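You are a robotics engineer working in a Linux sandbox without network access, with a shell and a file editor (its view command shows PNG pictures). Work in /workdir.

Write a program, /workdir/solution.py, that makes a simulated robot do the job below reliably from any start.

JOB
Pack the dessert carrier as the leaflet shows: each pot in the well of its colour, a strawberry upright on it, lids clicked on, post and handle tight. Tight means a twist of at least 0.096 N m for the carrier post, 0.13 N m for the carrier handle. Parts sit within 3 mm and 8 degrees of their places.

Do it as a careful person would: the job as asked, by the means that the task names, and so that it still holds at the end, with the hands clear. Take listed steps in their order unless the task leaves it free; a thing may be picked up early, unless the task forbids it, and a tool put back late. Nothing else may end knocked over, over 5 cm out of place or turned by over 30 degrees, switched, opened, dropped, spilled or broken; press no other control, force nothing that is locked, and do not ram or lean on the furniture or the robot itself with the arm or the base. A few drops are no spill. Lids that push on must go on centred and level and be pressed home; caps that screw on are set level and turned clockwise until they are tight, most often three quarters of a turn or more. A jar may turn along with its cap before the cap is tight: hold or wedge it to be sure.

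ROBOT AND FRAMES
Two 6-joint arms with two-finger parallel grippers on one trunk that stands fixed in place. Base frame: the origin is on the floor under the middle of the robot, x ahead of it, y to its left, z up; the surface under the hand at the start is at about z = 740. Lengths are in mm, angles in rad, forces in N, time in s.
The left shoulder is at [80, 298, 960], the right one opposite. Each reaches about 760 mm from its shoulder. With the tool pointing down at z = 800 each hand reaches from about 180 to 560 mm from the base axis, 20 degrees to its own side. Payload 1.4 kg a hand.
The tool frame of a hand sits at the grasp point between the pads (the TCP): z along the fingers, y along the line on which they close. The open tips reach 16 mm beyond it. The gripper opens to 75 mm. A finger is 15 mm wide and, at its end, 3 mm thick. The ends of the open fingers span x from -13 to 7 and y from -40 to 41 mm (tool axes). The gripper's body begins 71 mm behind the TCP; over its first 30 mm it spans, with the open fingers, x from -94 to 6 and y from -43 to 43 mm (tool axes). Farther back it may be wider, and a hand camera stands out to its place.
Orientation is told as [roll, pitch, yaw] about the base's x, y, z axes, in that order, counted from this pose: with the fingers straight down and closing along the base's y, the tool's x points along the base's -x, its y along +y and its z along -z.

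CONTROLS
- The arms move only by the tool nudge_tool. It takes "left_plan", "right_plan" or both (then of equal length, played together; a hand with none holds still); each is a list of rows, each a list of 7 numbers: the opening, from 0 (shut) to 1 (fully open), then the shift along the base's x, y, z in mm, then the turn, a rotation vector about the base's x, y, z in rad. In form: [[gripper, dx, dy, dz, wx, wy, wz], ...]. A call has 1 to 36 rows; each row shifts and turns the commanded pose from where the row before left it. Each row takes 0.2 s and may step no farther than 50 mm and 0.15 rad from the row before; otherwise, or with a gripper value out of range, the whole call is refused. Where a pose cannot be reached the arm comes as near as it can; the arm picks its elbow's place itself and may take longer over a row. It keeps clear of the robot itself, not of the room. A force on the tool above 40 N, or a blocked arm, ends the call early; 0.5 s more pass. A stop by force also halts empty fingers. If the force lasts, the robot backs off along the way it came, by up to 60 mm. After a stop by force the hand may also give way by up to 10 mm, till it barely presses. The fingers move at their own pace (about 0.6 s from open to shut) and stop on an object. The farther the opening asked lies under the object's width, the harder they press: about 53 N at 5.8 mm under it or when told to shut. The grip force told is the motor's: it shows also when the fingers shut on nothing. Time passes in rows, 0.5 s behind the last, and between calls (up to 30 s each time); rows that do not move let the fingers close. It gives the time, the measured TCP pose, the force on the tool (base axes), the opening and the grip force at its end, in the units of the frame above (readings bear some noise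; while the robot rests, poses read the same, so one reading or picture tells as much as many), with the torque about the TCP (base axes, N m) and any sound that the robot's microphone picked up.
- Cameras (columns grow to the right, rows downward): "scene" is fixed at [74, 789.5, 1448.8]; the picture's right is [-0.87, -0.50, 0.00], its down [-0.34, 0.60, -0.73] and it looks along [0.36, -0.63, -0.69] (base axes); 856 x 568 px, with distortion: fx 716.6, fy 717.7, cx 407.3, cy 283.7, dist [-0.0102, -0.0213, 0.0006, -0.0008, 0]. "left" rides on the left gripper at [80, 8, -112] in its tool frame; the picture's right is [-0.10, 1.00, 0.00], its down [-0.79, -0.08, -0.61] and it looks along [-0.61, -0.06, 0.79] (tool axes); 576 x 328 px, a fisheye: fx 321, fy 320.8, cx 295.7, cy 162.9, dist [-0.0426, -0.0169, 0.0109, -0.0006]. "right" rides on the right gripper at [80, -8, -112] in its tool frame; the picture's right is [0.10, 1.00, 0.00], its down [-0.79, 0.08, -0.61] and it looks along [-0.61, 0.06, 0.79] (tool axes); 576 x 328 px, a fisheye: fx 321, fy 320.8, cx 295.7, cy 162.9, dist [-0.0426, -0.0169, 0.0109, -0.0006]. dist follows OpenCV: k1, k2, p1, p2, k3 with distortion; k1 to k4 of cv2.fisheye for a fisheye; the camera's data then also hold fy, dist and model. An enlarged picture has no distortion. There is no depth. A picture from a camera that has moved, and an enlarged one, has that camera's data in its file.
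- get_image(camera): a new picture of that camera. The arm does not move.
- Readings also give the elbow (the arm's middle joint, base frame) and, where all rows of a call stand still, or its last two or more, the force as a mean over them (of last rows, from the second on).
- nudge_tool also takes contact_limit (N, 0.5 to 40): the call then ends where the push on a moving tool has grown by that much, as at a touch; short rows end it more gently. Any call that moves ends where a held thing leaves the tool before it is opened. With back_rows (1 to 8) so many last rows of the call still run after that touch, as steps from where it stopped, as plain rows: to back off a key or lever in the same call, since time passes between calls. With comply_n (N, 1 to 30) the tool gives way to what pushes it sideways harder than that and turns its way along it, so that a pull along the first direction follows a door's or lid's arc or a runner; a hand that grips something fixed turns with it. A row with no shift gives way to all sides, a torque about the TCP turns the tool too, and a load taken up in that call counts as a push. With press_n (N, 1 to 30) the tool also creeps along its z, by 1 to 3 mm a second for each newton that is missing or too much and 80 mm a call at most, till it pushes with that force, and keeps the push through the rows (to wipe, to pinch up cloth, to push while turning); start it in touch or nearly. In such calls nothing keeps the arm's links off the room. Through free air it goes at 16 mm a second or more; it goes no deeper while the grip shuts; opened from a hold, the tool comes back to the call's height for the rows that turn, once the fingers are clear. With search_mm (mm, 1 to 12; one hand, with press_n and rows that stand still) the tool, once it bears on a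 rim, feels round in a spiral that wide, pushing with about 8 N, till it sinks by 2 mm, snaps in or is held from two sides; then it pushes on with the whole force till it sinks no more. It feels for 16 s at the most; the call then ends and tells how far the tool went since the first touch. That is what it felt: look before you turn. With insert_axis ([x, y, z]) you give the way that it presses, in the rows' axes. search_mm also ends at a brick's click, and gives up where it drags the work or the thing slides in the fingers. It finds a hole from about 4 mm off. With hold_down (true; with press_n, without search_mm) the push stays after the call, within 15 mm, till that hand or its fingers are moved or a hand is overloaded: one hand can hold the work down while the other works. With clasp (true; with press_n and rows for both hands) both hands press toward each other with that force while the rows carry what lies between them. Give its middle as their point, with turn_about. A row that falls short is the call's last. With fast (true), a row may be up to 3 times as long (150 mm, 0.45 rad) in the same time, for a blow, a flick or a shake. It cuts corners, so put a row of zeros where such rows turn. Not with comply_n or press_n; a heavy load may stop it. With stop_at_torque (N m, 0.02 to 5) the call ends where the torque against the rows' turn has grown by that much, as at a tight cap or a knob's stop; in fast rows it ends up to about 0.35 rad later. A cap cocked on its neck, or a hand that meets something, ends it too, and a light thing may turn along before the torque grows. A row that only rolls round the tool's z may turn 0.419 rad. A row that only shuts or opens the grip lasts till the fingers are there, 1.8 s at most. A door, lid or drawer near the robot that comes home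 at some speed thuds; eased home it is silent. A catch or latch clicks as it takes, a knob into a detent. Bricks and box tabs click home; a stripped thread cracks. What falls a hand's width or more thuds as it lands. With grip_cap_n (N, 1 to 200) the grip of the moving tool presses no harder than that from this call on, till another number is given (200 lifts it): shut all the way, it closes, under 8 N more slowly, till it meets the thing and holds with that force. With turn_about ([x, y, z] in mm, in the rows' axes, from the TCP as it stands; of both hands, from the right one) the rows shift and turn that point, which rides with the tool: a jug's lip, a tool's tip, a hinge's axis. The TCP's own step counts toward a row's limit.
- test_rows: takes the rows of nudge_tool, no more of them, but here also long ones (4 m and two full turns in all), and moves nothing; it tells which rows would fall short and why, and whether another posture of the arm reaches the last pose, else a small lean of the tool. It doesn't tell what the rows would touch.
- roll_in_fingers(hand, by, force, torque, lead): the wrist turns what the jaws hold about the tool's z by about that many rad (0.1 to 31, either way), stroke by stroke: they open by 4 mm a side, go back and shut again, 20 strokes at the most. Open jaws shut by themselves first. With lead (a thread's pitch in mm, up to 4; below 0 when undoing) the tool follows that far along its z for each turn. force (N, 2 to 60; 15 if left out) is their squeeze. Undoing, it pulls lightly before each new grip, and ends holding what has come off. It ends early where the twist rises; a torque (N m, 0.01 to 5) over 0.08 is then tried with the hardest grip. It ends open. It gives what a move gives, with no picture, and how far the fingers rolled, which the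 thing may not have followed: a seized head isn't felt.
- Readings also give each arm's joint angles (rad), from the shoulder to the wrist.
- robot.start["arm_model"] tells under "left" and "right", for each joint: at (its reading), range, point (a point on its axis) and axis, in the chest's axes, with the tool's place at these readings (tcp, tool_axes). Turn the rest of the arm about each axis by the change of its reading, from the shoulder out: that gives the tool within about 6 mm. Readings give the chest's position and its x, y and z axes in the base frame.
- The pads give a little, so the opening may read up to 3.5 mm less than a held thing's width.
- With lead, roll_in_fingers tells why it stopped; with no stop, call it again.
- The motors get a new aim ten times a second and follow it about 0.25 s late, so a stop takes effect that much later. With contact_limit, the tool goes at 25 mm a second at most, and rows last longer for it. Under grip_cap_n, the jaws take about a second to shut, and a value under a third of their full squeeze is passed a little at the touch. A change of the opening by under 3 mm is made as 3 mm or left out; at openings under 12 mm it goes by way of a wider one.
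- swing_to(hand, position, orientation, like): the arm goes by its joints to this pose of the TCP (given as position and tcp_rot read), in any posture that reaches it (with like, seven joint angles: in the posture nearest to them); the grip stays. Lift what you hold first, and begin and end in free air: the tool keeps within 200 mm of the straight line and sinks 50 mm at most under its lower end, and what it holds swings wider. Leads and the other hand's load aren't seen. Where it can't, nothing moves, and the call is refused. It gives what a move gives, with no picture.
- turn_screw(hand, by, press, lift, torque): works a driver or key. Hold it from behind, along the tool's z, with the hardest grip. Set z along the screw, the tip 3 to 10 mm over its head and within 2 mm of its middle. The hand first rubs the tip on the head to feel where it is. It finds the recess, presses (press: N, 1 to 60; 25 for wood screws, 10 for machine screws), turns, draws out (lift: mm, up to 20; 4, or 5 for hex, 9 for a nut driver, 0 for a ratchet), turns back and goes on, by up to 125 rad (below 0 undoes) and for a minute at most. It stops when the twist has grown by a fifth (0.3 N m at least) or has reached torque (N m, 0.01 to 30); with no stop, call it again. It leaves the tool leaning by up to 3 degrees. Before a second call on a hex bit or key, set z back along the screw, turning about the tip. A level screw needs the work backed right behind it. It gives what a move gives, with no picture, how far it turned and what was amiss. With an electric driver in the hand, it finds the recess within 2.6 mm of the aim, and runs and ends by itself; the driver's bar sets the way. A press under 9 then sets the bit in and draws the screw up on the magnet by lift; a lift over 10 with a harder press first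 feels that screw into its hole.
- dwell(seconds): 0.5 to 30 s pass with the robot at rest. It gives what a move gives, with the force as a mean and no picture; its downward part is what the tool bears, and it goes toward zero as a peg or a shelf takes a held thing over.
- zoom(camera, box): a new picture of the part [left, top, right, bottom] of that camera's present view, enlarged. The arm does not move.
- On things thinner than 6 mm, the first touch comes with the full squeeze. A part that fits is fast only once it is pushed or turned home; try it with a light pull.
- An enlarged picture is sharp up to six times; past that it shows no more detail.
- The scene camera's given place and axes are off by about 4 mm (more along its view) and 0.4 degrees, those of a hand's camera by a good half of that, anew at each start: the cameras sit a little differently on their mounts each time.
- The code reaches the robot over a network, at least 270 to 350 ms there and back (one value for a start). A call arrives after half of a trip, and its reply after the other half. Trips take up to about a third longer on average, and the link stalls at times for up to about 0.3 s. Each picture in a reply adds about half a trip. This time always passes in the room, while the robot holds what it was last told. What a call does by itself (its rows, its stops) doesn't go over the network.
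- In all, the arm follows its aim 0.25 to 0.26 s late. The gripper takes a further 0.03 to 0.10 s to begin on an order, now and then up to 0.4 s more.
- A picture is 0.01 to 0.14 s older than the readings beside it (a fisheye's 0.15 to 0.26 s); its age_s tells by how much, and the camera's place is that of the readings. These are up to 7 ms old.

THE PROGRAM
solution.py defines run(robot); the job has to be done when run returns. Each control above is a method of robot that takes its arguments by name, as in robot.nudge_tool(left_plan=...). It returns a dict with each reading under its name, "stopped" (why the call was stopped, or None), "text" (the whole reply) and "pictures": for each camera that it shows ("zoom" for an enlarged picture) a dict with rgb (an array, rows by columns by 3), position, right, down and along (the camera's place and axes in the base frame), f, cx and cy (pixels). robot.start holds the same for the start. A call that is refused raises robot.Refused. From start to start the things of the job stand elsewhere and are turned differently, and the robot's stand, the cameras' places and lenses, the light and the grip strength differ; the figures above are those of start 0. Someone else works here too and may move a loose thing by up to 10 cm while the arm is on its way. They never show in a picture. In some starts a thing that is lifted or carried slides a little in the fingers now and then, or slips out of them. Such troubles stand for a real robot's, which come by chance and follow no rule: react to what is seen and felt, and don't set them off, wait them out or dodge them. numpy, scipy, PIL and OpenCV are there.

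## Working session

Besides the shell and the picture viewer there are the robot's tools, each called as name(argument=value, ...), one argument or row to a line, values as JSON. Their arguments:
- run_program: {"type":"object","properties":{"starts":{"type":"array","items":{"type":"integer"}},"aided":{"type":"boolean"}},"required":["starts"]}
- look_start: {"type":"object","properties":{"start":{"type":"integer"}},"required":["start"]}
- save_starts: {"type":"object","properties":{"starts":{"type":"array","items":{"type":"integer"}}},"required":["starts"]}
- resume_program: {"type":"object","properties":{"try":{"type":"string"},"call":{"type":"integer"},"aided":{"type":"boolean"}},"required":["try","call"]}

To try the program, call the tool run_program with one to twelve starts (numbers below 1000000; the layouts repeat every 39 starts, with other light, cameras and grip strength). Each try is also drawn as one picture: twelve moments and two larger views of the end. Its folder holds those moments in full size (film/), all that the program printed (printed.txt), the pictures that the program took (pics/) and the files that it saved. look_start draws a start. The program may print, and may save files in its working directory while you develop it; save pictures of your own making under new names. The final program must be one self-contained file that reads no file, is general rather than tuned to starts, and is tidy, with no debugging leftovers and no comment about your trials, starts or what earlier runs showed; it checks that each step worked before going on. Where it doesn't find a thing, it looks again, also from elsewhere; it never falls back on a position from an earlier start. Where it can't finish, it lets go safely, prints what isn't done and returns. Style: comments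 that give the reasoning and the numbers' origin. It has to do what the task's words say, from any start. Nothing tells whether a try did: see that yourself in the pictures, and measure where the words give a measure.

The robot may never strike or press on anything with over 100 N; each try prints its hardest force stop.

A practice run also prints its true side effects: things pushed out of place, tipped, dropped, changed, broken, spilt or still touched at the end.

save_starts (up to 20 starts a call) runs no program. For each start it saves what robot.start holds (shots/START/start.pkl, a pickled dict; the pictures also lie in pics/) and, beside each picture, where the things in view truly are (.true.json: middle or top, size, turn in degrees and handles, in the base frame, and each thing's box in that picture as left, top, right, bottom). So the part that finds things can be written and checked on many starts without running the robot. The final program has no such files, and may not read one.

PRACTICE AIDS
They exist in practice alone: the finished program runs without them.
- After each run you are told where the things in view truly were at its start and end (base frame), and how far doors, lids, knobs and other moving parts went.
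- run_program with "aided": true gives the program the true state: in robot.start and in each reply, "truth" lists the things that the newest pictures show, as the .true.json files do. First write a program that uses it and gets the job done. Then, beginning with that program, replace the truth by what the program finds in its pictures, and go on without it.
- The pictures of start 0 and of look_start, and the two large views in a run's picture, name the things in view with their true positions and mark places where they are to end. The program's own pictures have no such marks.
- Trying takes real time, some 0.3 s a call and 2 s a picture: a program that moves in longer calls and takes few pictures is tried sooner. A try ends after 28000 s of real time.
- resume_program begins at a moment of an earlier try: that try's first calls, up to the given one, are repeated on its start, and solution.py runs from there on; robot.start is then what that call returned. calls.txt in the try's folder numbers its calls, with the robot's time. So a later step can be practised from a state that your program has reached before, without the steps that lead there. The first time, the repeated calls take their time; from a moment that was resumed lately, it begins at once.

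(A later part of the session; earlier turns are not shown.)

```bash
cd /workdir && cat src/f_hands.py
```

```text
# ------------------------------------------------------------------ handling

LEANS = np.array([-0.33, -0.18, 0.0, 0.13, 0.26, 0.4, 0.55, 0.7, 0.8, 0.89, 0.96, 1.08])
LEAN_COSTS = 8 * (LEANS - 0.26) ** 2  # a slight lean gives the best view and the most room behind the fingers
YAWS = np.linspace(0, 2 * np.pi, 36, endpoint=False)


class Grip(NamedTuple):
    """How a kind of thing is held, in mm and N."""
    low: float      # the finger tips' height over its underside
    depth: float    # the tool's z at which its axis crosses the pads
    width: float
    opening: float  # of the fingers on their way to it
    force: float
    yaws: tuple = tuple(YAWS)
    aside: float = 0.0  # from its axis to the pads, away from the camera


GRIPS = {BASE: Grip(18.5, 10, 8, 30, 200), POST: Grip(70, 3, 18, 44, 40), PACK: Grip(51, 4, 54, 75, 30),
         **dict.fromkeys(POTS.values(), Grip(32, 4, 54, 75, 20)), BERRY: Grip(6, 10, 27, 39, 4),
         LID: Grip(3.5, 11, 61, 75, 7), DISC: Grip(6.5, 9, 32, 56, 40),
         HANDLE: Grip(27, 7, 20, 42, 40, (0, np.pi)), LAID_HANDLE: Grip(3, 8, 17.5, 38, 40, (0, np.pi), 26)}
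# Where to try next when a part does not go into its hole: each try covers about 1.3 mm round itself.
PECKS = [np.zeros(3)] + [radius * heading((k + radius / 4) * np.pi / 3) for radius in (2.0, 3.8) for k in range(6)]
HAND_LENGTH = WRIST + TCP_FROM_WRIST[2]
LOOK_BACK = 70.0  # from this far back along the fingers the camera sees all of a thing and what is round it
# Lookouts (azimuth, reach, lean, turn) that cover an arm's half of the table, and others for a second look.
# The first shows the slab's corner, and the last what lies close to the slab.
LOOKOUTS = [(0.0, 190, 0, 1.3), (0.75, 200), (0.4, 330, 0.22), (-0.15, 340, 0.22), (-0.05, 190), (-0.75, 250), (-0.3, 210, 0, -1.1)]
OTHER_LOOKOUTS = [(0.3, 200, 0, -1.5), (1.2, 260), (0.9, 380, 0.2, -1.0), (0.1, 400, 0.2, 1.0),
                  (-0.2, 400, 0.2, -1.0), (-0.7, 400, 0.25), (-0.9, 330, 0.1, 1.2)]
BLOCKED = 100.0  # a cost that rules a pose out
TOUCH = 2.0  # N; enough to overcome the joints' uneven friction, and far under the 7 N that dents fruit


def grasp(grip, yaw, lean):
    """The tool's pose in the frame of an upright thing."""
    axes = hand_axes(yaw, lean)
    tips = finger(0, 1)[0] @ axes.T
    return pose(-axes @ [2.0, 0, grip.depth] * [1, 1, 0] + UP * (grip.low - tips[:, 2].min()) + grip.aside * heading(yaw), axes)


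def grasps(grip, yaws):
    return np.array([[grasp(grip, yaw, lean) for yaw in yaws] for lean in LEANS])


def backed(tool, distance):
    return tool @ pose((0, 0, -distance))


def raised(tools, height):
    return pose(UP * height) @ tools


def load_points(kind, hold):
    return apply(hold, np.vstack([body.points[::4] for body in kind.solids]))


class Hands(World):
    """Planning, and moving things from place to place."""

    def rate(self, arm, tools, opening, columns, way):
        """The cost of working at each of some poses; way(tools) lists the poses on the way there."""
        path = np.stack([tools, *way(tools)], -3)
        q = arm.solve(path)
        room = arm.room(q).min(-1)
        cost, fine = np.full(room.shape, BLOCKED), room > 0
        if fine.any():
            clear = self.clearance(arm, q[fine], hand_points(opening), columns).min(-1)
            cost[fine] = (np.where(clear > 2.5, (np.maximum(16 - clear, 0) / 7) ** 2, BLOCKED)
                          + (np.maximum(0.3 - room[fine], 0) / 0.25) ** 2 + 0.15 * q[fine][:, 0, ROLL] ** 2)
        return cost

    def hovering(self, arm, tools):
        """Where to look from before a grasp: further back, leaning no more than 0.55, the camera in front of the slab."""
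        excess = np.maximum(np.arcsin(-tools[..., 2, 0]) - 0.55, 0)
        hover = backed(tools, LOOK_BACK + HAND_LENGTH)
        hover[..., :3, :3] = hover[..., :3, :3] @ turns(1, excess)
        hover = backed(hover, -HAND_LENGTH)
        hover[..., 2, 3] += HAND_LENGTH * excess
        hover[..., 0, 3] += np.maximum(SLAB_FRONT + 11 - (hover @ arm.mount)[..., 0, 3], 0)
        return hover

    def stacked(self, frame):
        """What is packed in the same well as a place: it lies between the fingers, and is no obstacle."""
        return [thing for thing in self.packed if norm(thing.seat[:2, 3]) > 20 > norm((thing.frame - frame)[:2, 3])]

    def rate_pick(self, arm, thing, tools):
        hover = self.hovering(arm, tools)
        costs = self.rate(arm, tools, GRIPS[thing.kind].opening, self.columns([thing, *self.stacked(thing.frame)]),
                          lambda t: [backed(t, 24), backed(t, 50), hover, raised(t, 35)])
        cameras = hover @ arm.mount
        _, down, along = np.einsum("...ji,...j->i...", cameras[..., :3, :3], thing.middle() - cameras[..., :3, 3])
        return costs + 0.02 * abs(hover - backed(tools, LOOK_BACK))[..., 0, 3] + BLOCKED * (down / along < -0.42)

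    def rate_put(self, arm, kind, target, tools, entry):
        return self.rate(arm, tools, GRIPS[kind].width + 9, self.columns(self.stacked(target)),
                         lambda t: [backed(t, 25), backed(t, 50), raised(t, entry / 2), raised(t, entry + 14)])

    @staticmethod
    def bulk(arm):
        """Points on the hand and on what it holds."""
        points = hand_points(max(arm.opening, arm.width))
        return np.vstack([points, load_points(arm.held.kind, arm.held.hold)]) if arm.held else points

    def roomy(self, arm, tool, clear):
        q = arm.solve(tool)
        return arm.room(q) > 0 and self.clearance(arm, q, self.bulk(arm), self.columns([arm.held])) > clear

    def travel(self, arm, goal, speed=46.0):
        """Go to a pose, rising on the way as far as it takes to stay clear of everything."""
        start, points, columns, best = arm.tool(), self.bulk(arm), self.columns([arm.held]), None
        for height in (0, 830, 865, 900, 940, 980, 1020):
            up, over = arm.above(start, height), arm.above(goal, height)
            legs = [arm.line(start, up), arm.sweep(arm.solve(up), arm.solve(over)), arm.line(over, goal)]
            clear = self.clearance(arm, np.vstack(legs), points, columns)
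            gone = np.r_[0, np.cumsum(norm(np.diff(arm.tool(np.vstack(legs))[:, :3, 3], axis=0)))]
            # Close quarters at either end can't be helped; away from the ends the hand needs 26 mm.
            short = (np.minimum(26, np.minimum(clear[0] + 0.12 * gone, clear[-1] + 0.12 * (gone[-1] - gone))) - clear).max()
            if best is None or short < best[0] - 1:
                best = short, legs
            if short < 3:
                break
        say("travel", arm.name, height, round(best[0], 1), goal[:3, 3])  # DEV
        arm.parked = False
        if not arm.glide(*best[1], speed=speed):
            raise Trouble(f"the {arm.name} arm was stopped on its way: {arm.reply['stopped']}")

    def lookout(self, arm, azimuth, reach, lean=0.0, turn=0.0):
        """A pose high over the table; azimuth and turn count outward from straight ahead."""
        return pose(arm.root * [1, 1, 0] + reach * heading(-arm.side * azimuth) + 1020 * UP,
                    hand_axes(-arm.side * (azimuth + turn), lean))

    def park(self, *arms):
        for arm in arms:
            if not arm.parked:
                self.travel(arm, self.lookout(arm, 0.5, 220))
                arm.parked = True

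    def use(self, arm):
        self.park(*(other for other in self.arms if other is not arm))

    # -- finding things

    def scan(self, arm, places):
        self.use(arm)
        views = []
        for place in places:
            self.travel(arm, self.lookout(arm, *place))
            views.append(arm.look())
        return views

    def survey(self):
        """Look the table over, calibrate cameras and arms on the base, and map the things."""
        for arm in self.arms:
            arm.opening = OPEN
        views = []
        for arm in self.arms:
            views += self.scan(arm, LOOKOUTS)
            arm.calibrate_mount(views[-len(LOOKOUTS):][2:5])
        spotted = self.spot_base(views)
        for arm in self.arms * (not spotted):
            views += self.scan(arm, OTHER_LOOKOUTS)
        spotted = spotted or self.spot_base(views)
        if not spotted:
            raise Trouble("the carrier base is not to be seen")
        self.base = Thing(BASE, max(spotted, key=lambda one: one[0])[1], 0)
        for _, frame, view in spotted:
            self.calibrate_on(view, frame)
        self.base.frame = calibrate(self.arms, self.base.frame)
        for arm in self.arms:
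            self.use(arm)
            for turn, height, lean in ((-1.1, 1050, 0.3), (0, 1020, 0.25), (1.1, 1050, 0.3), (0, 1080, 0.0)):
                goal = self.eyeing(arm, self.base.frame[:3, 3], turn, height, lean)
                if goal is not None:
                    self.travel(arm, goal)
                    views.append(arm.look())
                    self.calibrate_on(views[-1], self.base.frame)
                    self.base.frame = calibrate(self.arms, self.base.frame)
        for view in views[0], views[len(LOOKOUTS)]:
            self.sight_slab(view)
        self.base.frame = calibrate(self.arms, self.base.frame)
        for view in views:
            view.frame = view.arm.tool(view.q) @ view.arm.mount
            self.note_bare(view)
        for view in views:
            keep("survey", view)  # DEV
            self.observe(view)
        self.map_scenery()
        say("world", [(t.kind.name[:4], *map(int, t.frame[:3, 3]), t.trust) for t in self.sighted], self.base.frame[:2, 3])  # DEV

    @staticmethod
    def sight_slab(view):
        """The base alone leaves the map up to 2 cm adrift; the slab's corners, whose places are known, anchor it."""
        view.frame = view.arm.tool(view.q) @ view.arm.mount
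        corner = pose((SLAB_FRONT, -view.arm.side * SLAB_END, 830))
        fit = Fit(lambda x: [(view, inv(view.frame) @ nudged(corner, x) @ inv(corner), [SLAB], [])], np.zeros(6),
                  [20, 20, 10, 0.02, 0.02, 0.03], (24, 12, 6, 3, 2))
        say("slab", round(fit.support, 2), fit.count, fit.x * DEG)  # DEV
        if fit.count > 50:
            note_sighting(view, nudged(corner, fit.x), fit.cover, corner)

    def eyeing(self, arm, point, turn, height, lean):
        """A pose with the camera at a height and a point in clear view; None if there is none within reach."""
        azimuth = np.arctan2(*(point - arm.root)[1::-1])
        for more in np.arange(0, 0.8, 0.1):
            axes = hand_axes(azimuth + turn * (1 - more), lean + more)
            ray = axes @ [-0.35, 0, 1]  # passes between the picture's edge and the finger tips
            tool = pose(point + ray * (height - point[2]) / ray[2] - axes @ arm.mount[:3, 3], axes)
            if self.roomy(arm, tool, 25) and tool[2, 3] > 880:
                return tool
        return None

    @staticmethod
    def spot_base(views, least=0.6):
        for view in views:
            view.frame = view.arm.tool(view.q) @ view.arm.mount
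        return [(*found, view) for view in views for found in BASE.spot(view, least)[:1]]

    def calibrate_on(self, view, guess):
        if norm(guess[:2, 3] - self.base.frame[:2, 3]) < 80:
            yaw = yaw_of(self.base.frame)
            guess = upright(*guess[:2, 3], yaw=yaw + wrap(yaw_of(guess) - yaw, BASE.period))
            fit = locate(view, BASE, guess, (20, 20, 0.15, 0.15), (12, 8, 5, 3, 2))
            say("cal", view.arm.name, round(fit.support, 2), fit.count, gap(fit.frame, self.base.frame) * DEG)  # DEV
            if fit.support > 0.5 and fit.count > 100:
                note_sighting(view, fit.frame, fit.cover)
                self.note_wells(view, fit.frame)

    def search(self, *kinds):
        """The things of some kinds on the table; if none is known, look round, and then from elsewhere."""
        for places in (LOOKOUTS, OTHER_LOOKOUTS):
            for arm in sorted(self.arms, key=lambda one: one.parked):
                for place in places:
                    if not self.loose(*kinds):
                        self.observe(*self.scan(arm, [place]))
        if not self.loose(*kinds):
            raise Trouble(f"no {kinds[0].name} is to be seen")
        return self.loose(*kinds)

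    def fit_base(self, view, unsure=None):
        """Fit the base, with all that is surely packed on it, to a view."""
        parts, to_camera, guess = [], inv(view.frame), self.base.frame
        for thing in [self.base] + [thing for thing in self.packed if thing is not unsure]:
            # Whatever stands on the base and overlaps it in the picture is in front of it.
            point = thing.middle() if thing is not self.base else 2 * guess[:3, 3] - view.frame[:3, 3]
            screens = self.screens(view, point, 1.5 * thing.kind.radius, [thing, self.base])
            parts.append((inv(guess) @ thing.frame, thing.kind.bodies, placed(screens, inv(thing.frame)) + thing.kind.own_screens))
        fit = Fit(lambda x: [(view, to_camera @ nudged(guess, x) @ seat, *rest) for seat, *rest in parts],
                  np.zeros(6), [4, 4, 3, 0.008, 0.008, 0.03])
        fit.frame, fit.good = nudged(guess, fit.x), fit.support > 0.4 and fit.count >= 30
        say("base", round(fit.support, 2), fit.count, fit.x * DEG, np.sqrt(np.diag(fit.cover)) * DEG)  # DEV
        keep("base", view, fit.frame, [(t.kind.name, t.seat) for t in self.packed], view.arm.held and (view.arm.held.kind.name, view.arm.held.hold), fit.seen)  # DEV
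        return fit

    def sight_base(self, view, unsure=None):
        """The base's pose as this very view has it, so that the arm's errors cancel in what is aimed at it."""
        fit = self.fit_base(view, unsure)
        if not fit.good:
            raise Trouble("the carrier base is not where it was")
        self.base.latest = fit.frame
        self.move_base(upright(*fit.frame[:2, 3], yaw=yaw_of(fit.frame)))
        self.note_wells(view, fit.frame)
        return fit.frame

    def resurvey(self):
        """Look the table over anew; the base too may have been moved."""
        views = [view for arm in self.arms for view in self.scan(arm, LOOKOUTS)]
        before, fits = self.base.frame, []
        for frame, view in [(before, view) for view in views] + [found[1:] for found in self.spot_base(views, 0.3)]:
            self.move_base(upright(*frame[:2, 3], yaw=yaw_of(before) + wrap(yaw_of(frame) - yaw_of(before), BASE.period)))
            fits.append(self.fit_base(view))
        best = max(fits, key=lambda fit: fit.good * fit.count * fit.support)
        self.move_base(upright(*best.frame[:2, 3], yaw=yaw_of(best.frame)) if best.good else before)
        for view in views:
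            self.observe(view)

    def sight_held(self, view):
        """Measure how the thing sits in the hand: the pads centre it, but it may shift and tip between them."""
        thing, to_camera = view.arm.held, inv(view.arm.mount)

        def hold(x):
            return nudged(pose(), x) @ thing.hold

        fit = Fit(lambda x: [(view, to_camera @ hold(x), thing.kind.bodies, thing.kind.own_screens)], np.zeros(6),
                  [2, 0.6, 2, 0.01, 0.03, 0.01])
        say("held", thing.kind.name, round(fit.support, 2), fit.count, fit.x * DEG, np.sqrt(np.diag(fit.cover)) * DEG)  # DEV
        keep("held " + thing.kind.name, view, hold(fit.x), fit.seen)  # DEV
        if fit.support > 0.4:
            thing.hold = hold(fit.x)

    # -- taking and putting

    def take(self, arm, thing, shape):
        """Take hold of a thing at the tool pose `shape` in its frame; False if it is not where it was thought."""
        self.use(arm)
        arm.opening, planned = GRIPS[thing.kind].opening, thing.frame
        self.travel(arm, self.hovering(arm, planned @ shape))
        view = arm.look()
        keep("hover " + thing.kind.name, view, thing.frame)  # DEV
        if thing in self.sighted:
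            self.observe(view)
            if thing.view is not view:
                fit = self.sight(view, thing, (6, 1.5, 0.005, 0.1))
                say("unspotted", round(fit.support, 2), fit.count)  # DEV
                if not proven(thing.kind, fit):
                    self.forget(thing)
                    return False
                thing.latest = fit.frame
            thing.frame = thing.latest
        else:
            self.sight_base(view, thing)
        say("hover", thing.kind.name, gap(thing.frame, planned) * DEG)  # DEV
        if norm(gap(thing.frame, planned)[:2]) > 12 or abs(gap(thing.frame, planned)[5]) > 0.25:
            return False
        if not self.reach_for(arm, thing, shape, (3, 2, 0.005, 0.03)):
            self.move(arm, self.hovering(arm, thing.frame @ shape), 20)
            return False
        if thing in self.sighted:
            self.note_lifted(thing)
            self.forget(thing)
        return True

    def reach_for(self, arm, thing, shape, spread, screens=()):
        """Close in on a thing, look again from just in front of it, and shut the fingers."""
        self.move(arm, backed(thing.frame @ shape, 24), 20)
        view, grip = arm.look(), GRIPS[thing.kind]
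        fit = self.sight(view, thing, spread, screens)
        keep("near " + thing.kind.name, view, fit.frame, fit.seen)  # DEV
        say("near", round(fit.support, 2), fit.count, fit.x * DEG)  # DEV
        eye, rim = view.frame[:3, 3], apply(thing.frame, lathe([(thing.kind.radius, 0)]))
        hidden = eye[0] < SLAB_FRONT and SLAB.covers(eye, rim).any()
        if fit.support > 0.35 and not hidden:
            thing.frame = fit.frame
        elif not hidden and (eye - thing.middle())[2] > 0.35 * norm(eye - thing.middle()):  # a grazing view proves nothing
            return False
        if grip.opening - grip.width < 18:
            arm.settle(backed(thing.frame @ shape, 18), within=1.5, tilt=0.03, height=4)
        self.move(arm, thing.frame @ shape, 12)
        miss = arm.settle(thing.frame @ shape, within=1.5, tilt=0.03, height=1.2)
        arm.rest()
        arm.grip(0, grip.force)
        thing.hold = inv(arm.tool()) @ thing.frame
        off = apply(thing.hold, UP * (grip.low + 5))[1]
        say("grip", thing.kind.name, arm.width, arm.squeeze, round(off, 1), miss * DEG)  # DEV
        if not -7 < arm.width - grip.width < 4:
            arm.grip(grip.opening)
            return False
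        thing.hold[1, 3] -= off  # the pads have centred it
        arm.held = thing
        return True

    def move(self, arm, goal, speed):
        if not arm.glide(arm.line(arm.tool(), goal), speed=speed):
            raise Trouble(f"the {arm.name} arm was stopped: {arm.reply['stopped']}")

    def lift(self, arm, height=35):
        self.move(arm, raised(arm.tool(), height), 12)
        self.check_hold(arm)

    @staticmethod
    def check_hold(arm):
        if arm.width < GRIPS[arm.held.kind].width - 7:
            raise Trouble(f"the {arm.held.kind.name} slipped out")

    @staticmethod
    def put_poses(thing, target, yaws=YAWS):
        return np.array([target @ upright(0, 0, 0, yaw) @ inv(thing.hold) for yaw in yaws])

    @staticmethod
    def height_over(arm, target):
        return (arm.tool() @ arm.held.hold)[2, 3] - target[2, 3]

    def lower(self, arm, target, entry=0.0, within=2.0):
        """Set the held thing down at a pose; `entry` mm above it, it has to find a hole to within so many mm."""
        point, place = arm.held.hold[:3, 3], target[:3, 3]
        self.move(arm, raised(target @ inv(arm.held.hold), entry + 6), 14)
        for offset in PECKS:
            arm.aim(point, place + offset + UP * entry, within)
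            if not arm.dip(point, place[2] + max(entry - 6, -0.5), TOUCH):
                raise Trouble(f"the {arm.held.kind.name} met something on its way down")
            say("dip", offset[:2], gap(arm.tool() @ arm.held.hold, target) * DEG, arm.force)  # DEV
            # Hanging on the rim it reads up to 2.5 mm lower than it is, as the fingers and the links give.
            if not entry or self.height_over(arm, target) < entry - 3.8:
                break
            arm.dip(point, place[2] + entry + 5)
        else:
            raise Trouble(f"the {arm.held.kind.name} does not go into its place")
        if entry > 6:
            heights = np.linspace(self.height_over(arm, target), -0.5, int(entry / 6) + 3)[1:]
            path = np.array([arm.sunk(point, place + UP * height) for height in heights])
            if not arm.follow(path, False, arm.push(path[-1], TOUCH, point)):
                raise Trouble(f"the {arm.held.kind.name} met something on its way down")
            say("lower", gap(arm.tool() @ arm.held.hold, target) * DEG, arm.force)  # DEV
        self.check_hold(arm)

    def let_go(self, arm, back=50):
        thing, arm.held = arm.held, None
        thing.frame = arm.tool() @ thing.hold
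        arm.rest()
        arm.grip(min(arm.width + (8 if thing.kind is BERRY else 12), OPEN))
        self.move(arm, backed(arm.tool(), back), 16)
        return thing

    def free_places(self, radius, avoid=()):
        """Grid points where the table is bare and nothing stands within a radius."""
        free = cv2.distanceTransform(self.table_top().astype(np.uint8), cv2.DIST_L2, 5) * GRID_STEP > radius + 6
        for one in self.columns() + list(avoid):
            free &= beside(GRID, one) > radius + 24
        return GRID[free]

    def free_place(self, arm, towards, avoid):
        """The best pose on the table for the held thing: easy for this arm to put it in, and for another to take it from."""
        thing = arm.held
        places = self.free_places(thing.kind.radius, avoid)
        own, other = (norm(places - one.root[:2]) for one in (arm, towards))
        costs = (abs(other - 380) + 2 * np.maximum(own - 480, 0) + 0.2 * norm(places - arm.tool()[:2, 3])) / 100
        shapes, best = grasps(GRIPS[thing.kind], GRIPS[thing.kind].yaws[::1 + 2 * (not thing.kind.period)]), (BLOCKED, None)
        for tried in range(60):
            if not len(places) or best[0] < costs.min() + 1.5 + 0.2 * tried:
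                break
            target = upright(*places[costs.argmin()])
            rates = self.rate_put(arm, thing.kind, target, self.put_poses(thing, target), 10)
            for k in np.argsort(rates)[:9 if thing.kind.period else 1]:
                frame = target @ upright(0, 0, 0, YAWS[k])
                if costs.min() + rates[k] < best[0]:
                    again = (self.rate_pick(towards, thing, frame @ shapes) + LEAN_COSTS[:, None] / 4).min()
                    best = min(best, (costs.min() + rates[k] + again, frame), key=lambda one: one[0])
            far = norm(places - target[:2, 3]) > 35
            places, costs = places[far], costs[far]
        say("place", thing.kind.name, round(best[0], 1), tried, best[1] is not None and best[1][:2, 3])  # DEV
        if best[1] is None:
            raise Trouble(f"there is no room to put the {thing.kind.name} down")
        return best[1]

    def put_down(self, arm, towards=None, avoid=()):
        """Set the held thing on a free part of the table, within easy reach of an arm."""
        self.use(arm)
        thing, frame = arm.held, self.free_place(arm, towards or arm, avoid)
        self.travel(arm, raised(frame @ inv(thing.hold), 22))
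        self.check_hold(arm)
        self.sight_held(arm.look())
        self.lower(arm, frame)
        self.let_go(arm)
        thing.frame, thing.trust, thing.doubt = upright(*thing.frame[:2, 3], yaw=yaw_of(thing.frame)), 2.5, 3
        self.sighted.append(thing)

    def empty_hands(self, but=None):
        """Put down what the hands hold, except a thing of one kind; gives the arm that holds that."""
        for arm in self.arms:
            if arm.held and arm.held.kind is not but:
                self.put_down(arm)
        return next((arm for arm in self.arms if arm.held), None)

    def choose(self, costs, shapes, thing):
        """The arm and the grasp that cost least; costs go by arm, lean and yaw."""
        k, lean, yaw = np.unravel_index(costs.argmin(), costs.shape)
        say("plan", thing.kind.name, thing.frame[:3, 3], round(costs.min(), 1), k, LEANS[lean], yaw)  # DEV
        if costs.min() >= BLOCKED:
            raise Trouble(f"the {thing.kind.name} is out of reach")
        return self.arms[k], shapes[lean, yaw]

    def fetch(self, kind, uses=0.0, chosen=None):
        """Pick up a thing of a kind, or the chosen one; uses[arm, lean] is the cost of the work that it is wanted for.

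        What can't be picked up in a way that does for the work is first put down in a better place.
        """
        self.empty_hands()
        shapes = grasps(GRIPS[kind], GRIPS[kind].yaws)
        direct = (uses + np.tile(LEAN_COSTS, (2, 1)))[..., None]
        staged = np.full(direct.shape, direct.min() + 4) + LEAN_COSTS[:, None] / 8
        for _ in range(8):
            things = [one for one in self.sighted + self.packed if one is chosen] if chosen else self.search(kind)
            if not things:
                break
            picks = np.array([[self.rate_pick(arm, one, one.frame @ shapes) for arm in self.arms] for one in things])
            best = (picks + np.minimum(direct, staged)).min((1, 2, 3)).argmin()
            thing, pick = things[best], picks[best]
            if pick.min() >= BLOCKED and not chosen:
                self.make_room(thing)
                continue
            at_once = (pick + direct).min() <= (pick + staged).min()
            arm, shape = self.choose(pick + (direct if at_once else staged), shapes, thing)
            if self.take(arm, thing, shape):
                self.packed = [one for one in self.packed if one is not thing]
                self.lift(arm)
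                if at_once:
                    return arm
                self.put_down(arm, self.arms[direct.min((1, 2)).argmin()])
        raise Trouble(f"the {kind.name} could not be picked up")

    def light_things(self):
        return self.loose(PACK, *POTS.values(), BERRY, LID)

    def make_room(self, thing):
        """Set the nearest neighbour of a thing aside; if there is none, the sighting itself is likely false."""
        apart = {one: norm((one.frame - thing.frame)[:2, 3]) for one in self.light_things() if one.kind is not thing.kind}
        other = min(apart, key=apart.get, default=None)
        if other is None or apart[other] > 150:
            self.forget(thing)
        else:
            self.put_down(self.fetch(other.kind, chosen=other), avoid=[column(Body(lathe([(130, 0)], thing.frame[:3, 3])))])
```

```bash
cd /workdir && cat src/g_job.py src/h_run.py
```

```text
# ------------------------------------------------------------------- the job

class Fitting(NamedTuple):
    """How a part goes on, in mm: its seat's height in the base's frame, and heights above that seat."""
    seat: float
    clear: float   # to pass over what it goes onto
    entry: float   # where it meets the rim of its hole
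    within: float  # how exactly it has to be aimed there
    slack: float = 3.0  # how far from its seat it may be seen afterwards


FITTINGS = {POST: Fitting(PLATE_TOP, 12, 12, 0.7), PACK: Fitting(PLATE_TOP, 121, POST_SHOULDER, 1.0),
            **dict.fromkeys(POTS.values(), Fitting(PLATE_TOP, 12.3, 9.4, 1.5)),
            BERRY: Fitting(PLATE_TOP + FLUFF_TOP, 8.5, 0, 0.9, 2.2), LID: Fitting(PLATE_TOP + 51, 31, 9, 0.8),
            DISC: Fitting(106.3, 29, 29, 0.7, 7), HANDLE: Fitting(124.3, 12, 12, 0.7)}
# N m: half as much again as the job asks, since the joints' friction blurs the reading.
TWIST = {POST: 0.17, HANDLE: 0.2}
# rad a row. A stop comes a row late: on the smooth post the pads slip, but the handle has to be turned slowly.
TURN_STEP = {POST: 0.088, HANDLE: 0.035}
LEAST_TURN = 6 * np.pi  # both threads run for four turns: what sticks much sooner is cocked, not tight
BASE_WEIGHT = 7.5  # N


def strokes(costs):
    """From the costs of the poses at YAWS: the cost and the angle of the best clockwise stroke from each."""
    worst = np.maximum.accumulate([np.roll(costs, k, axis=-1) for k in range(19)])[1:]
    scores = np.moveaxis(worst, 0, -1) + 0.3 * np.arange(17, -1, -1)
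    return scores.min(-1), YAWS[scores.argmin(-1) + 1]


class Packer(Hands):
    """The steps of the leaflet."""

    def sweeping(self, shift):
        """The ground that the base sweeps on a shift."""
        centre, *plan = column(self.base.solids()[0])
        return [(centre + share * shift, *plan) for share in np.linspace(0, 1, 8)]

    def base_site(self):
        """The shift that brings the base within easy reach of both arms, and the things that lie in its way."""
        plate, light = column(self.base.solids()[0]), self.light_things()
        taken = ~self.table_top() & (norm(GRID - plate[0]) < 420) & (beside(GRID, plate) > 14)
        for thing in light:
            taken &= norm(GRID - thing.frame[:2, 3]) > thing.kind.radius + 16
        points = np.vstack([[thing.frame[:2, 3] for thing in light] or np.zeros((0, 2)), GRID[taken]])
        needed = np.r_[[thing.kind.radius + 12 for thing in light], np.full(taken.sum(), 6)]
        needed = np.minimum(needed, beside(points, plate) - 2)  # what is close already may stay so
        best = np.inf, None
        for shift in sorted(around(240)[::3, ::3].reshape(-1, 2), key=norm):
            reach = np.array([norm(plate[0] + shift - arm.root[:2]) for arm in self.arms])
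            # Beyond 470 mm an arm can't give the handle half a turn; each thing moved is some risk.
            cost = ((np.maximum(reach - 450, 0) / 60) ** 2).sum() + 20 * (reach.min() > 470) + 1.5 * shift.any() + norm(shift) / 200
            if cost < best[0]:
                met = np.min([beside(points, one) for one in self.sweeping(shift)], 0) < needed
                if not met[len(light):].any() and cost + 1.5 * met.sum() < best[0]:
                    best = cost + 1.5 * met.sum(), (shift, list(itertools.compress(light, met)))
        say("site", round(best[0], 1), plate[0], best[1][0], [t.kind.name for t in best[1][1]])  # DEV
        return best[1]

    def draw_base_near(self):
        """If the base stands too far off, clear its way and carry it by its stud, just off the table."""
        self.empty_hands()
        shapes = grasps(GRIPS[BASE], YAWS)
        for _ in range(4):
            shift, in_way = self.base_site()
            if not shift.any():
                return
            goal = shifted(self.base.frame, [*shift, 0])
            for thing in in_way:
                self.put_down(self.fetch(thing.kind, chosen=thing), avoid=self.sweeping(shift))
            costs = np.array([self.rate_pick(arm, self.base, self.base.frame @ shapes)
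                              + self.rate(arm, goal @ shapes, OPEN / 2, self.columns([self.base]), lambda t: [backed(t, 60)])
                              for arm in self.arms])
            arm, shape = self.choose(costs + LEAN_COSTS[:, None], shapes, self.base)
            if self.take(arm, self.base, shape):
                self.note_lifted(self.base)
                start, end = arm.tool(), shifted(arm.tool(), [*shift, 0])
                stations = [start, raised(start, 10), raised(end, 10), end]
                path = np.vstack([arm.q, arm.q, *(arm.line(*leg) for leg in itertools.pairwise(stations))])
                path = np.vstack([path, path[-1], path[-1]])
                borne = np.minimum(np.arange(len(path)), np.arange(len(path))[::-1]).clip(0, 3) / 3
                bear = [arm.push(q, -BASE_WEIGHT * share, self.base.hold[:3, 3]) for q, share in zip(path, borne)]
                done = arm.follow(path, False, bear)
                say("carried", done, gap(arm.tool(), end) * DEG, arm.force, arm.width)  # DEV
                self.let_go(arm, 70)
                self.move_base(upright(*self.base.frame[:2, 3], yaw=yaw_of(self.base.frame)))
                self.sight_base(arm.look())
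                if norm(gap(self.base.frame, goal)[:2]) < 15:
                    return
        raise Trouble("the carrier base could not be brought within reach")

    def rate_seat(self, arm, kind, seat, tools):
        """The cost of putting a part on its seat from each of some poses, and of its first turn if it has a thread."""
        costs = self.rate_put(arm, kind, self.base.frame @ seat, tools, FITTINGS[kind].clear)
        return strokes(costs)[0] if kind in TWIST else costs

    def uses(self, kind, seat):
        tools = self.base.frame @ seat @ grasps(GRIPS[kind], YAWS)
        return np.array([self.rate_seat(arm, kind, seat, tools).min(1) for arm in self.arms])

    def best_turn(self, arm, kind, seat, tools):
        """Which of the poses at YAWS is best for putting a part on its seat."""
        # Most of the base is in view when the camera looks inward over the well.
        costs = self.rate_seat(arm, kind, seat, tools) - 0.01 * (tools[:, :3, 0] @ self.base.frame[:3, :3] @ (seat[:3, 3] * [1, 1, 0]))
        say("put", round(costs.min(), 1), costs.argmin())  # DEV
        if costs.min() > BLOCKED - 1:
            raise Trouble(f"the place of the {kind.name} is out of reach")
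        return costs.argmin()

    def sight_under(self, view, thing):
        """The base's pose for the work with a part; the disc hides it, so there the sighting before has to do."""
        return self.base.latest if thing.kind is DISC else self.sight_base(view, thing)

    def present(self, arm, seat):
        """Bring the held part over its seat and measure both; gives the pose to put it in."""
        thing, target = arm.held, self.base.frame @ seat
        tools = self.put_poses(thing, target)
        k = self.best_turn(arm, thing.kind, seat, tools)
        hover = raised(tools[k], FITTINGS[thing.kind].clear + 16)
        self.travel(arm, hover if thing.kind is DISC else self.overlooking(arm, hover, target))
        self.check_hold(arm)
        view = arm.look()
        self.sight_held(view)
        target = self.sight_under(view, thing) @ seat @ upright(0, 0, 0, YAWS[k])
        hover = raised(target @ inv(thing.hold), FITTINGS[thing.kind].clear + 14)
        if norm(gap(hover, arm.tool())[:2]) > 4:
            self.move(arm, hover, 25)
        return target

    def rehearse(self, kind, seat, uses):
        """Sight the base with an empty hand from where the part will be put on; that arm alone is then fit for it."""
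        part = self.search(kind)[0]
        picks = [self.rate_pick(arm, part, part.frame @ grasps(GRIPS[kind], YAWS)).min(1).clip(0, 4) for arm in self.arms]
        k, lean = np.unravel_index((uses + picks + LEAN_COSTS).argmin(), uses.shape)
        arm, tools = self.arms[k], self.base.frame @ seat @ grasps(GRIPS[kind], YAWS)[lean]
        self.use(arm)
        arm.opening = OPEN
        hover = raised(tools[self.best_turn(arm, kind, seat, tools)], FITTINGS[kind].clear + 16)
        self.travel(arm, self.overlooking(arm, hover, self.base.frame))
        self.sight_base(arm.look())
        uses[1 - k] = BLOCKED

    def overlooking(self, arm, tool, target):
        """The pose drawn back toward its camera's side until the camera sees the base under the target."""
        foot, back = np.r_[target[:2, 3], TABLE + PLATE_TOP], tool[:3, 0] * [1, 1, 0]
        for _ in range(10):
            _, down, along = apply(inv(tool @ arm.mount), foot)
            further = shifted(tool, 10 * back / norm(back))
            if down / along > -0.33 or not self.roomy(arm, further, 12):
                break
            tool = further
        return tool

    def release(self, arm, seat):
        """Let go of a part at its seat, and see that it has come to rest there."""
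        thing = self.let_go(arm, 60)
        thing.seat = seat @ upright(0, 0, 0, yaw_of(thing.frame) - yaw_of(self.base.frame))
        thing.frame = self.base.frame @ thing.seat
        self.packed.append(thing)
        if thing.kind in TWIST:
            return
        view = arm.look()
        base = self.sight_under(view, thing)
        thing.frame = base @ thing.seat
        fit = self.sight(view, thing, (3, 2, 0.01, 0))
        miss = gap(inv(base) @ fit.frame, thing.seat)
        say("CHECK", thing.kind.name, round(fit.support, 2), fit.count, miss * DEG)  # DEV
        keep("check " + thing.kind.name, view, fit.frame, fit.seen)  # DEV
        if fit.support < 0.3:
            self.packed.remove(thing)
            raise Trouble(f"the {thing.kind.name} has not stayed in its place")
        if norm(miss[:2]) > FITTINGS[thing.kind].slack or miss[2] > 5:
            thing.seat = shifted(thing.seat, miss[:3])
            self.move_base(self.base.frame)
            raise Trouble(f"the {thing.kind.name} is not well in its place")

    def put_in(self, kind, at=(0, 0)):
        """Put a part on its seat: the one in hand or askew there from a try before, or else one from the table."""
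        fitting = FITTINGS[kind]
        seat = pose((*at[:2], fitting.seat))
        arm = self.empty_hands(but=kind)
        if arm is None:
            askew = next((one for one in self.packed if one.kind is kind and norm((one.seat - seat)[:2, 3]) < 30), None)
            uses = self.uses(kind, seat)
            if kind is DISC and not askew:
                self.rehearse(kind, seat, uses)
            arm = self.fetch(kind, uses, askew)
        target = self.present(arm, seat)
        arm.snapped = False
        self.lower(arm, target, fitting.entry, fitting.within)
        if kind is LID:
            self.click(arm, target)
        if kind in TWIST:
            self.start_thread(arm, target)
        self.release(arm, seat)

    def click(self, arm, target):
        """Press a lid home, which takes about 12 N. On its pot it no longer bends, so it can be gripped firmly."""
        point = arm.held.hold[:3, 3]
        arm.grip(0, 25)
        for force in (6, 9, 12, 15, 18, 22):
            if not arm.snapped and self.height_over(arm, target) > -6:
                q = arm.dipped(point, apply(arm.tool(), point)[2] - 1)
                arm.follow([q, q], False, arm.push(q, force, point))
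                say("press", force, gap(arm.tool() @ arm.held.hold, target) * DEG, arm.force, arm.width, arm.snapped)  # DEV
        if not arm.snapped:
            raise Trouble("the lid does not click on")

    def turn(self, arm, target, push):
        """Turn the held part clockwise as far as the arm goes; gives the angle at which it came tight, if it did."""
        thing = arm.held
        now = arm.tool() @ thing.hold
        target = pose((*target[:2, 3], now[2, 3] - 0.3), target[:3, :3]) @ upright(0, 0, 0, yaw_of(now) - yaw_of(target))
        angle = strokes(self.rate(arm, self.put_poses(thing, target), GRIPS[thing.kind].width + 9, self.columns([thing]),
                                  lambda t: [backed(t, 25), backed(t, 60)]))[1][0]
        path = arm.solve(self.put_poses(thing, target, -np.linspace(0, angle, int(angle / TURN_STEP[thing.kind]) + 2)[1:]))
        done = arm.follow(path, False, [arm.push(q, push, thing.hold[:3, 3]) for q in path], stop_at_torque=TWIST[thing.kind])
        say("turn", round(np.degrees(angle)), done, gap(arm.tool() @ thing.hold, target) * DEG, arm.force, arm.torque, arm.width, arm.reply[arm.name + "_torque"], (arm.command - arm.q) * 1e3)  # DEV
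        turned = abs(gap(arm.tool() @ thing.hold, target)[5])
        thing.turned += turned
        return np.inf if done else turned

    def start_thread(self, arm, target):
        arm.held.turned = 0.0
        self.turn(arm, target, 4)
        before = self.height_over(arm, target)
        point = arm.held.hold[:3, 3]
        arm.follow([arm.dipped(point, target[2, 3] + before + 7)] * 2, False)
        say("pull", round(before, 1), round(self.height_over(arm, target), 1), arm.force)  # DEV
        if self.height_over(arm, target) > before + 4.5:
            raise Trouble(f"the {arm.held.kind.name} has not caught its thread")

    def tighten(self, kind):
        """Turn a part on, stroke by stroke, until it has come tight and a fresh stroke finds it so at once."""
        self.empty_hands()
        thing = next(one for one in self.packed if one.kind is kind)
        shapes, angles = grasps(GRIPS[kind], YAWS), [np.inf]
        for _ in range(24):
            costs = np.array([strokes(self.rate_pick(arm, thing, thing.frame @ shapes))[0] for arm in self.arms])
            arm, shape = self.choose(costs + LEAN_COSTS[:, None] + BLOCKED * ~np.isin(YAWS, GRIPS[kind].yaws), shapes, thing)
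            if self.take(arm, thing, shape):
                angles.append(self.turn(arm, thing.frame, 3))
                self.let_go(arm, 40)
                thing.seat = pose(thing.seat[:3, 3]) @ upright(0, 0, 0, yaw_of(thing.frame) - yaw_of(self.base.frame))
                self.move_base(self.base.frame)
                if angles[-2] < np.inf and angles[-1] < 0.45 and thing.turned > LEAST_TURN:
                    return
        raise Trouble(f"the {kind.name} does not come tight")

    def stand_handle(self):
        """The handle lies on its side. One hand holds it up by its bar's end, and the other takes it from the top."""
        giver = self.fetch(LAID_HANDLE)
        taker = self.arms[giver is self.arms[0]]
        self.sight_held(giver.look())
        hold = giver.held.hold @ HANDLE_LYING
        # The taker's fingers widen away from its camera, so the camera goes to the giver's end of the bar.
        shape = grasp(GRIPS[HANDLE], np.pi * (inv(hold)[0, 3] > 0), 0.0)
        meeting = self.meeting({giver: inv(hold), taker: shape})
        self.travel(giver, meeting @ inv(hold))
        self.check_hold(giver)
        handle = Thing(HANDLE, giver.tool() @ hold, 0)
        taker.opening = GRIPS[HANDLE].opening
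        self.travel(taker, backed(handle.frame @ shape, 140))
        self.move(taker, backed(handle.frame @ shape, LOOK_BACK), 25)
        fingers = placed(hand_screens(giver.width), giver.tool())
        view = taker.look()
        fit = locate(view, HANDLE, handle.frame, (4, 4, 0.02, 0.02), (14, 8, 4, 2), fingers)
        say("offer", round(fit.support, 2), fit.count, fit.x * DEG)  # DEV
        keep("offer", view, fit.frame, fit.seen)  # DEV
        handle.frame = fit.frame
        if not self.reach_for(taker, handle, shape, (2, 2, 0.01, 0.02), fingers):
            raise Trouble("the handle could not be passed from hand to hand")
        self.kinds = KINDS + [HANDLE]
        self.let_go(giver, 110)
        self.park(giver)
        uses = self.uses(HANDLE, pose(UP * FITTINGS[HANDLE].seat))
        say("uses", uses)  # DEV
        if uses[self.arms.index(taker), LEANS == 0] > uses.min() + 2:
            self.put_down(taker, self.arms[uses.min(1).argmin()])

    def put_handle_on(self):
        if self.wanted(HANDLE) and self.search(HANDLE, LAID_HANDLE)[0].kind is LAID_HANDLE:
            self.stand_handle()
        self.put_in(HANDLE)

    def meeting(self, shapes):
        """A pose in the air that both arms can hold, each from its own side."""
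        axes = np.array([rot(yaw * UP) @ rot([roll, 0, 0]) @ rot([0, pitch, 0]) for yaw in YAWS[::2]
                         for roll in np.arange(-1.2, 1.3, 0.3) for pitch in (-0.5, -0.25, 0, 0.25, 0.5)])
        frames = np.array([pose((x, y, z), one) for x in (300, 360, 420) for y in (-80, 0, 80) for z in (950, 1000) for one in axes])
        room, apart = np.inf, 0
        for arm, shape in shapes.items():
            for back in (0, 140):
                room = np.minimum(room, arm.room(arm.solve(backed(frames @ shape, back))))
            apart = apart - arm.side * (frames @ shape @ pose(-TCP_FROM_WRIST))[:, 1, 3]
        score = 2.5 * np.minimum(room, 0.3) + np.minimum(apart - 200, 0) / 300 + 0.1 * frames[:, 2, 2]
        for k in np.argsort(-score)[:200]:
            if room[k] > 0 and all(self.roomy(arm, frames[k] @ shape, 29) for arm, shape in shapes.items()):
                say("meeting", frames[k], room[k], apart[k])  # DEV
                return frames[k]
        raise Trouble("the hands can't meet")

    def steps(self):
        """The leaflet's steps in their order, each with what it is to bring about."""
        def in_well(kind, colour):
            return lambda: self.put_in(kind, self.well(colour))

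        return [("find the parts", self.survey),
                ("bring the base within reach", self.draw_base_near),
                ("put the post on", lambda: self.put_in(POST)),
                ("tighten the post", lambda: self.tighten(POST)),
                ("put the cool pack over the post", lambda: self.put_in(PACK)),
                *((f"put the {colour} pot in its well", in_well(POTS[colour], colour)) for colour in FLAVOURS),
                *((f"put a strawberry on the {colour} pot", in_well(BERRY, colour)) for colour in FLAVOURS),
                *((f"click a lid onto the {colour} pot", in_well(LID, colour)) for colour in FLAVOURS),
                ("put the keeper disc on", lambda: self.put_in(DISC)),
                ("put the handle on", self.put_handle_on),
                ("tighten the handle", lambda: self.tighten(HANDLE)),
                ("draw the hands back", lambda: self.park(*self.arms))]

    def withdraw(self, keep_hold):
        """Get the hands clear after a step has failed; a part in hand is kept, or set down on the table."""
        for arm in self.arms:
            if arm.held and arm.width < GRIPS[arm.held.kind].width - 7:
                arm.held = None
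            if arm.held and arm.held in (self.base, *self.packed):
                self.let_go(arm)
            if arm.tool()[2, 3] < 950:
                self.move(arm, arm.above(arm.tool(), 960), 14)
        for arm in self.arms:
            if arm.held and (not keep_hold or arm.held.kind in (DISC, LAID_HANDLE)):  # the disc would hide the base
                self.put_down(arm)

    def attempt(self, step):
        """Do a step, with a fresh look at everything before each new try; gives the last trouble if it fails."""
        trouble = None
        for tried in range(TRIES):
            try:
                if tried:
                    self.withdraw(keep_hold=tried % 2)
                if tried and self.base:
                    self.resurvey()
                step()
                return None
            except (Trouble, self.robot.Refused) as error:
                trouble = error
                say("TROUBLE", error)  # DEV
                print("T", len(LOG.L), error)  # DEV
        return trouble


TRIES = 5


def run(robot):
    packer = Packer(robot)
    steps = packer.steps()
    steps = dev_steps(packer, steps)  # DEV
    for index, (_, step) in enumerate(steps):
        trouble = packer.attempt(step)
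        checkpoint(packer, _)  # DEV
        if trouble:
            try:
                packer.withdraw(keep_hold=False)
                packer.park(*packer.arms)
            except (Trouble, robot.Refused) as error:
                print(f"The hands could not be drawn back: {error}.")
            print(f"Stopped because {trouble}. Not done: {'; '.join(name for name, _ in steps[index:])}.")
            return
    print("The carrier is packed.")
```

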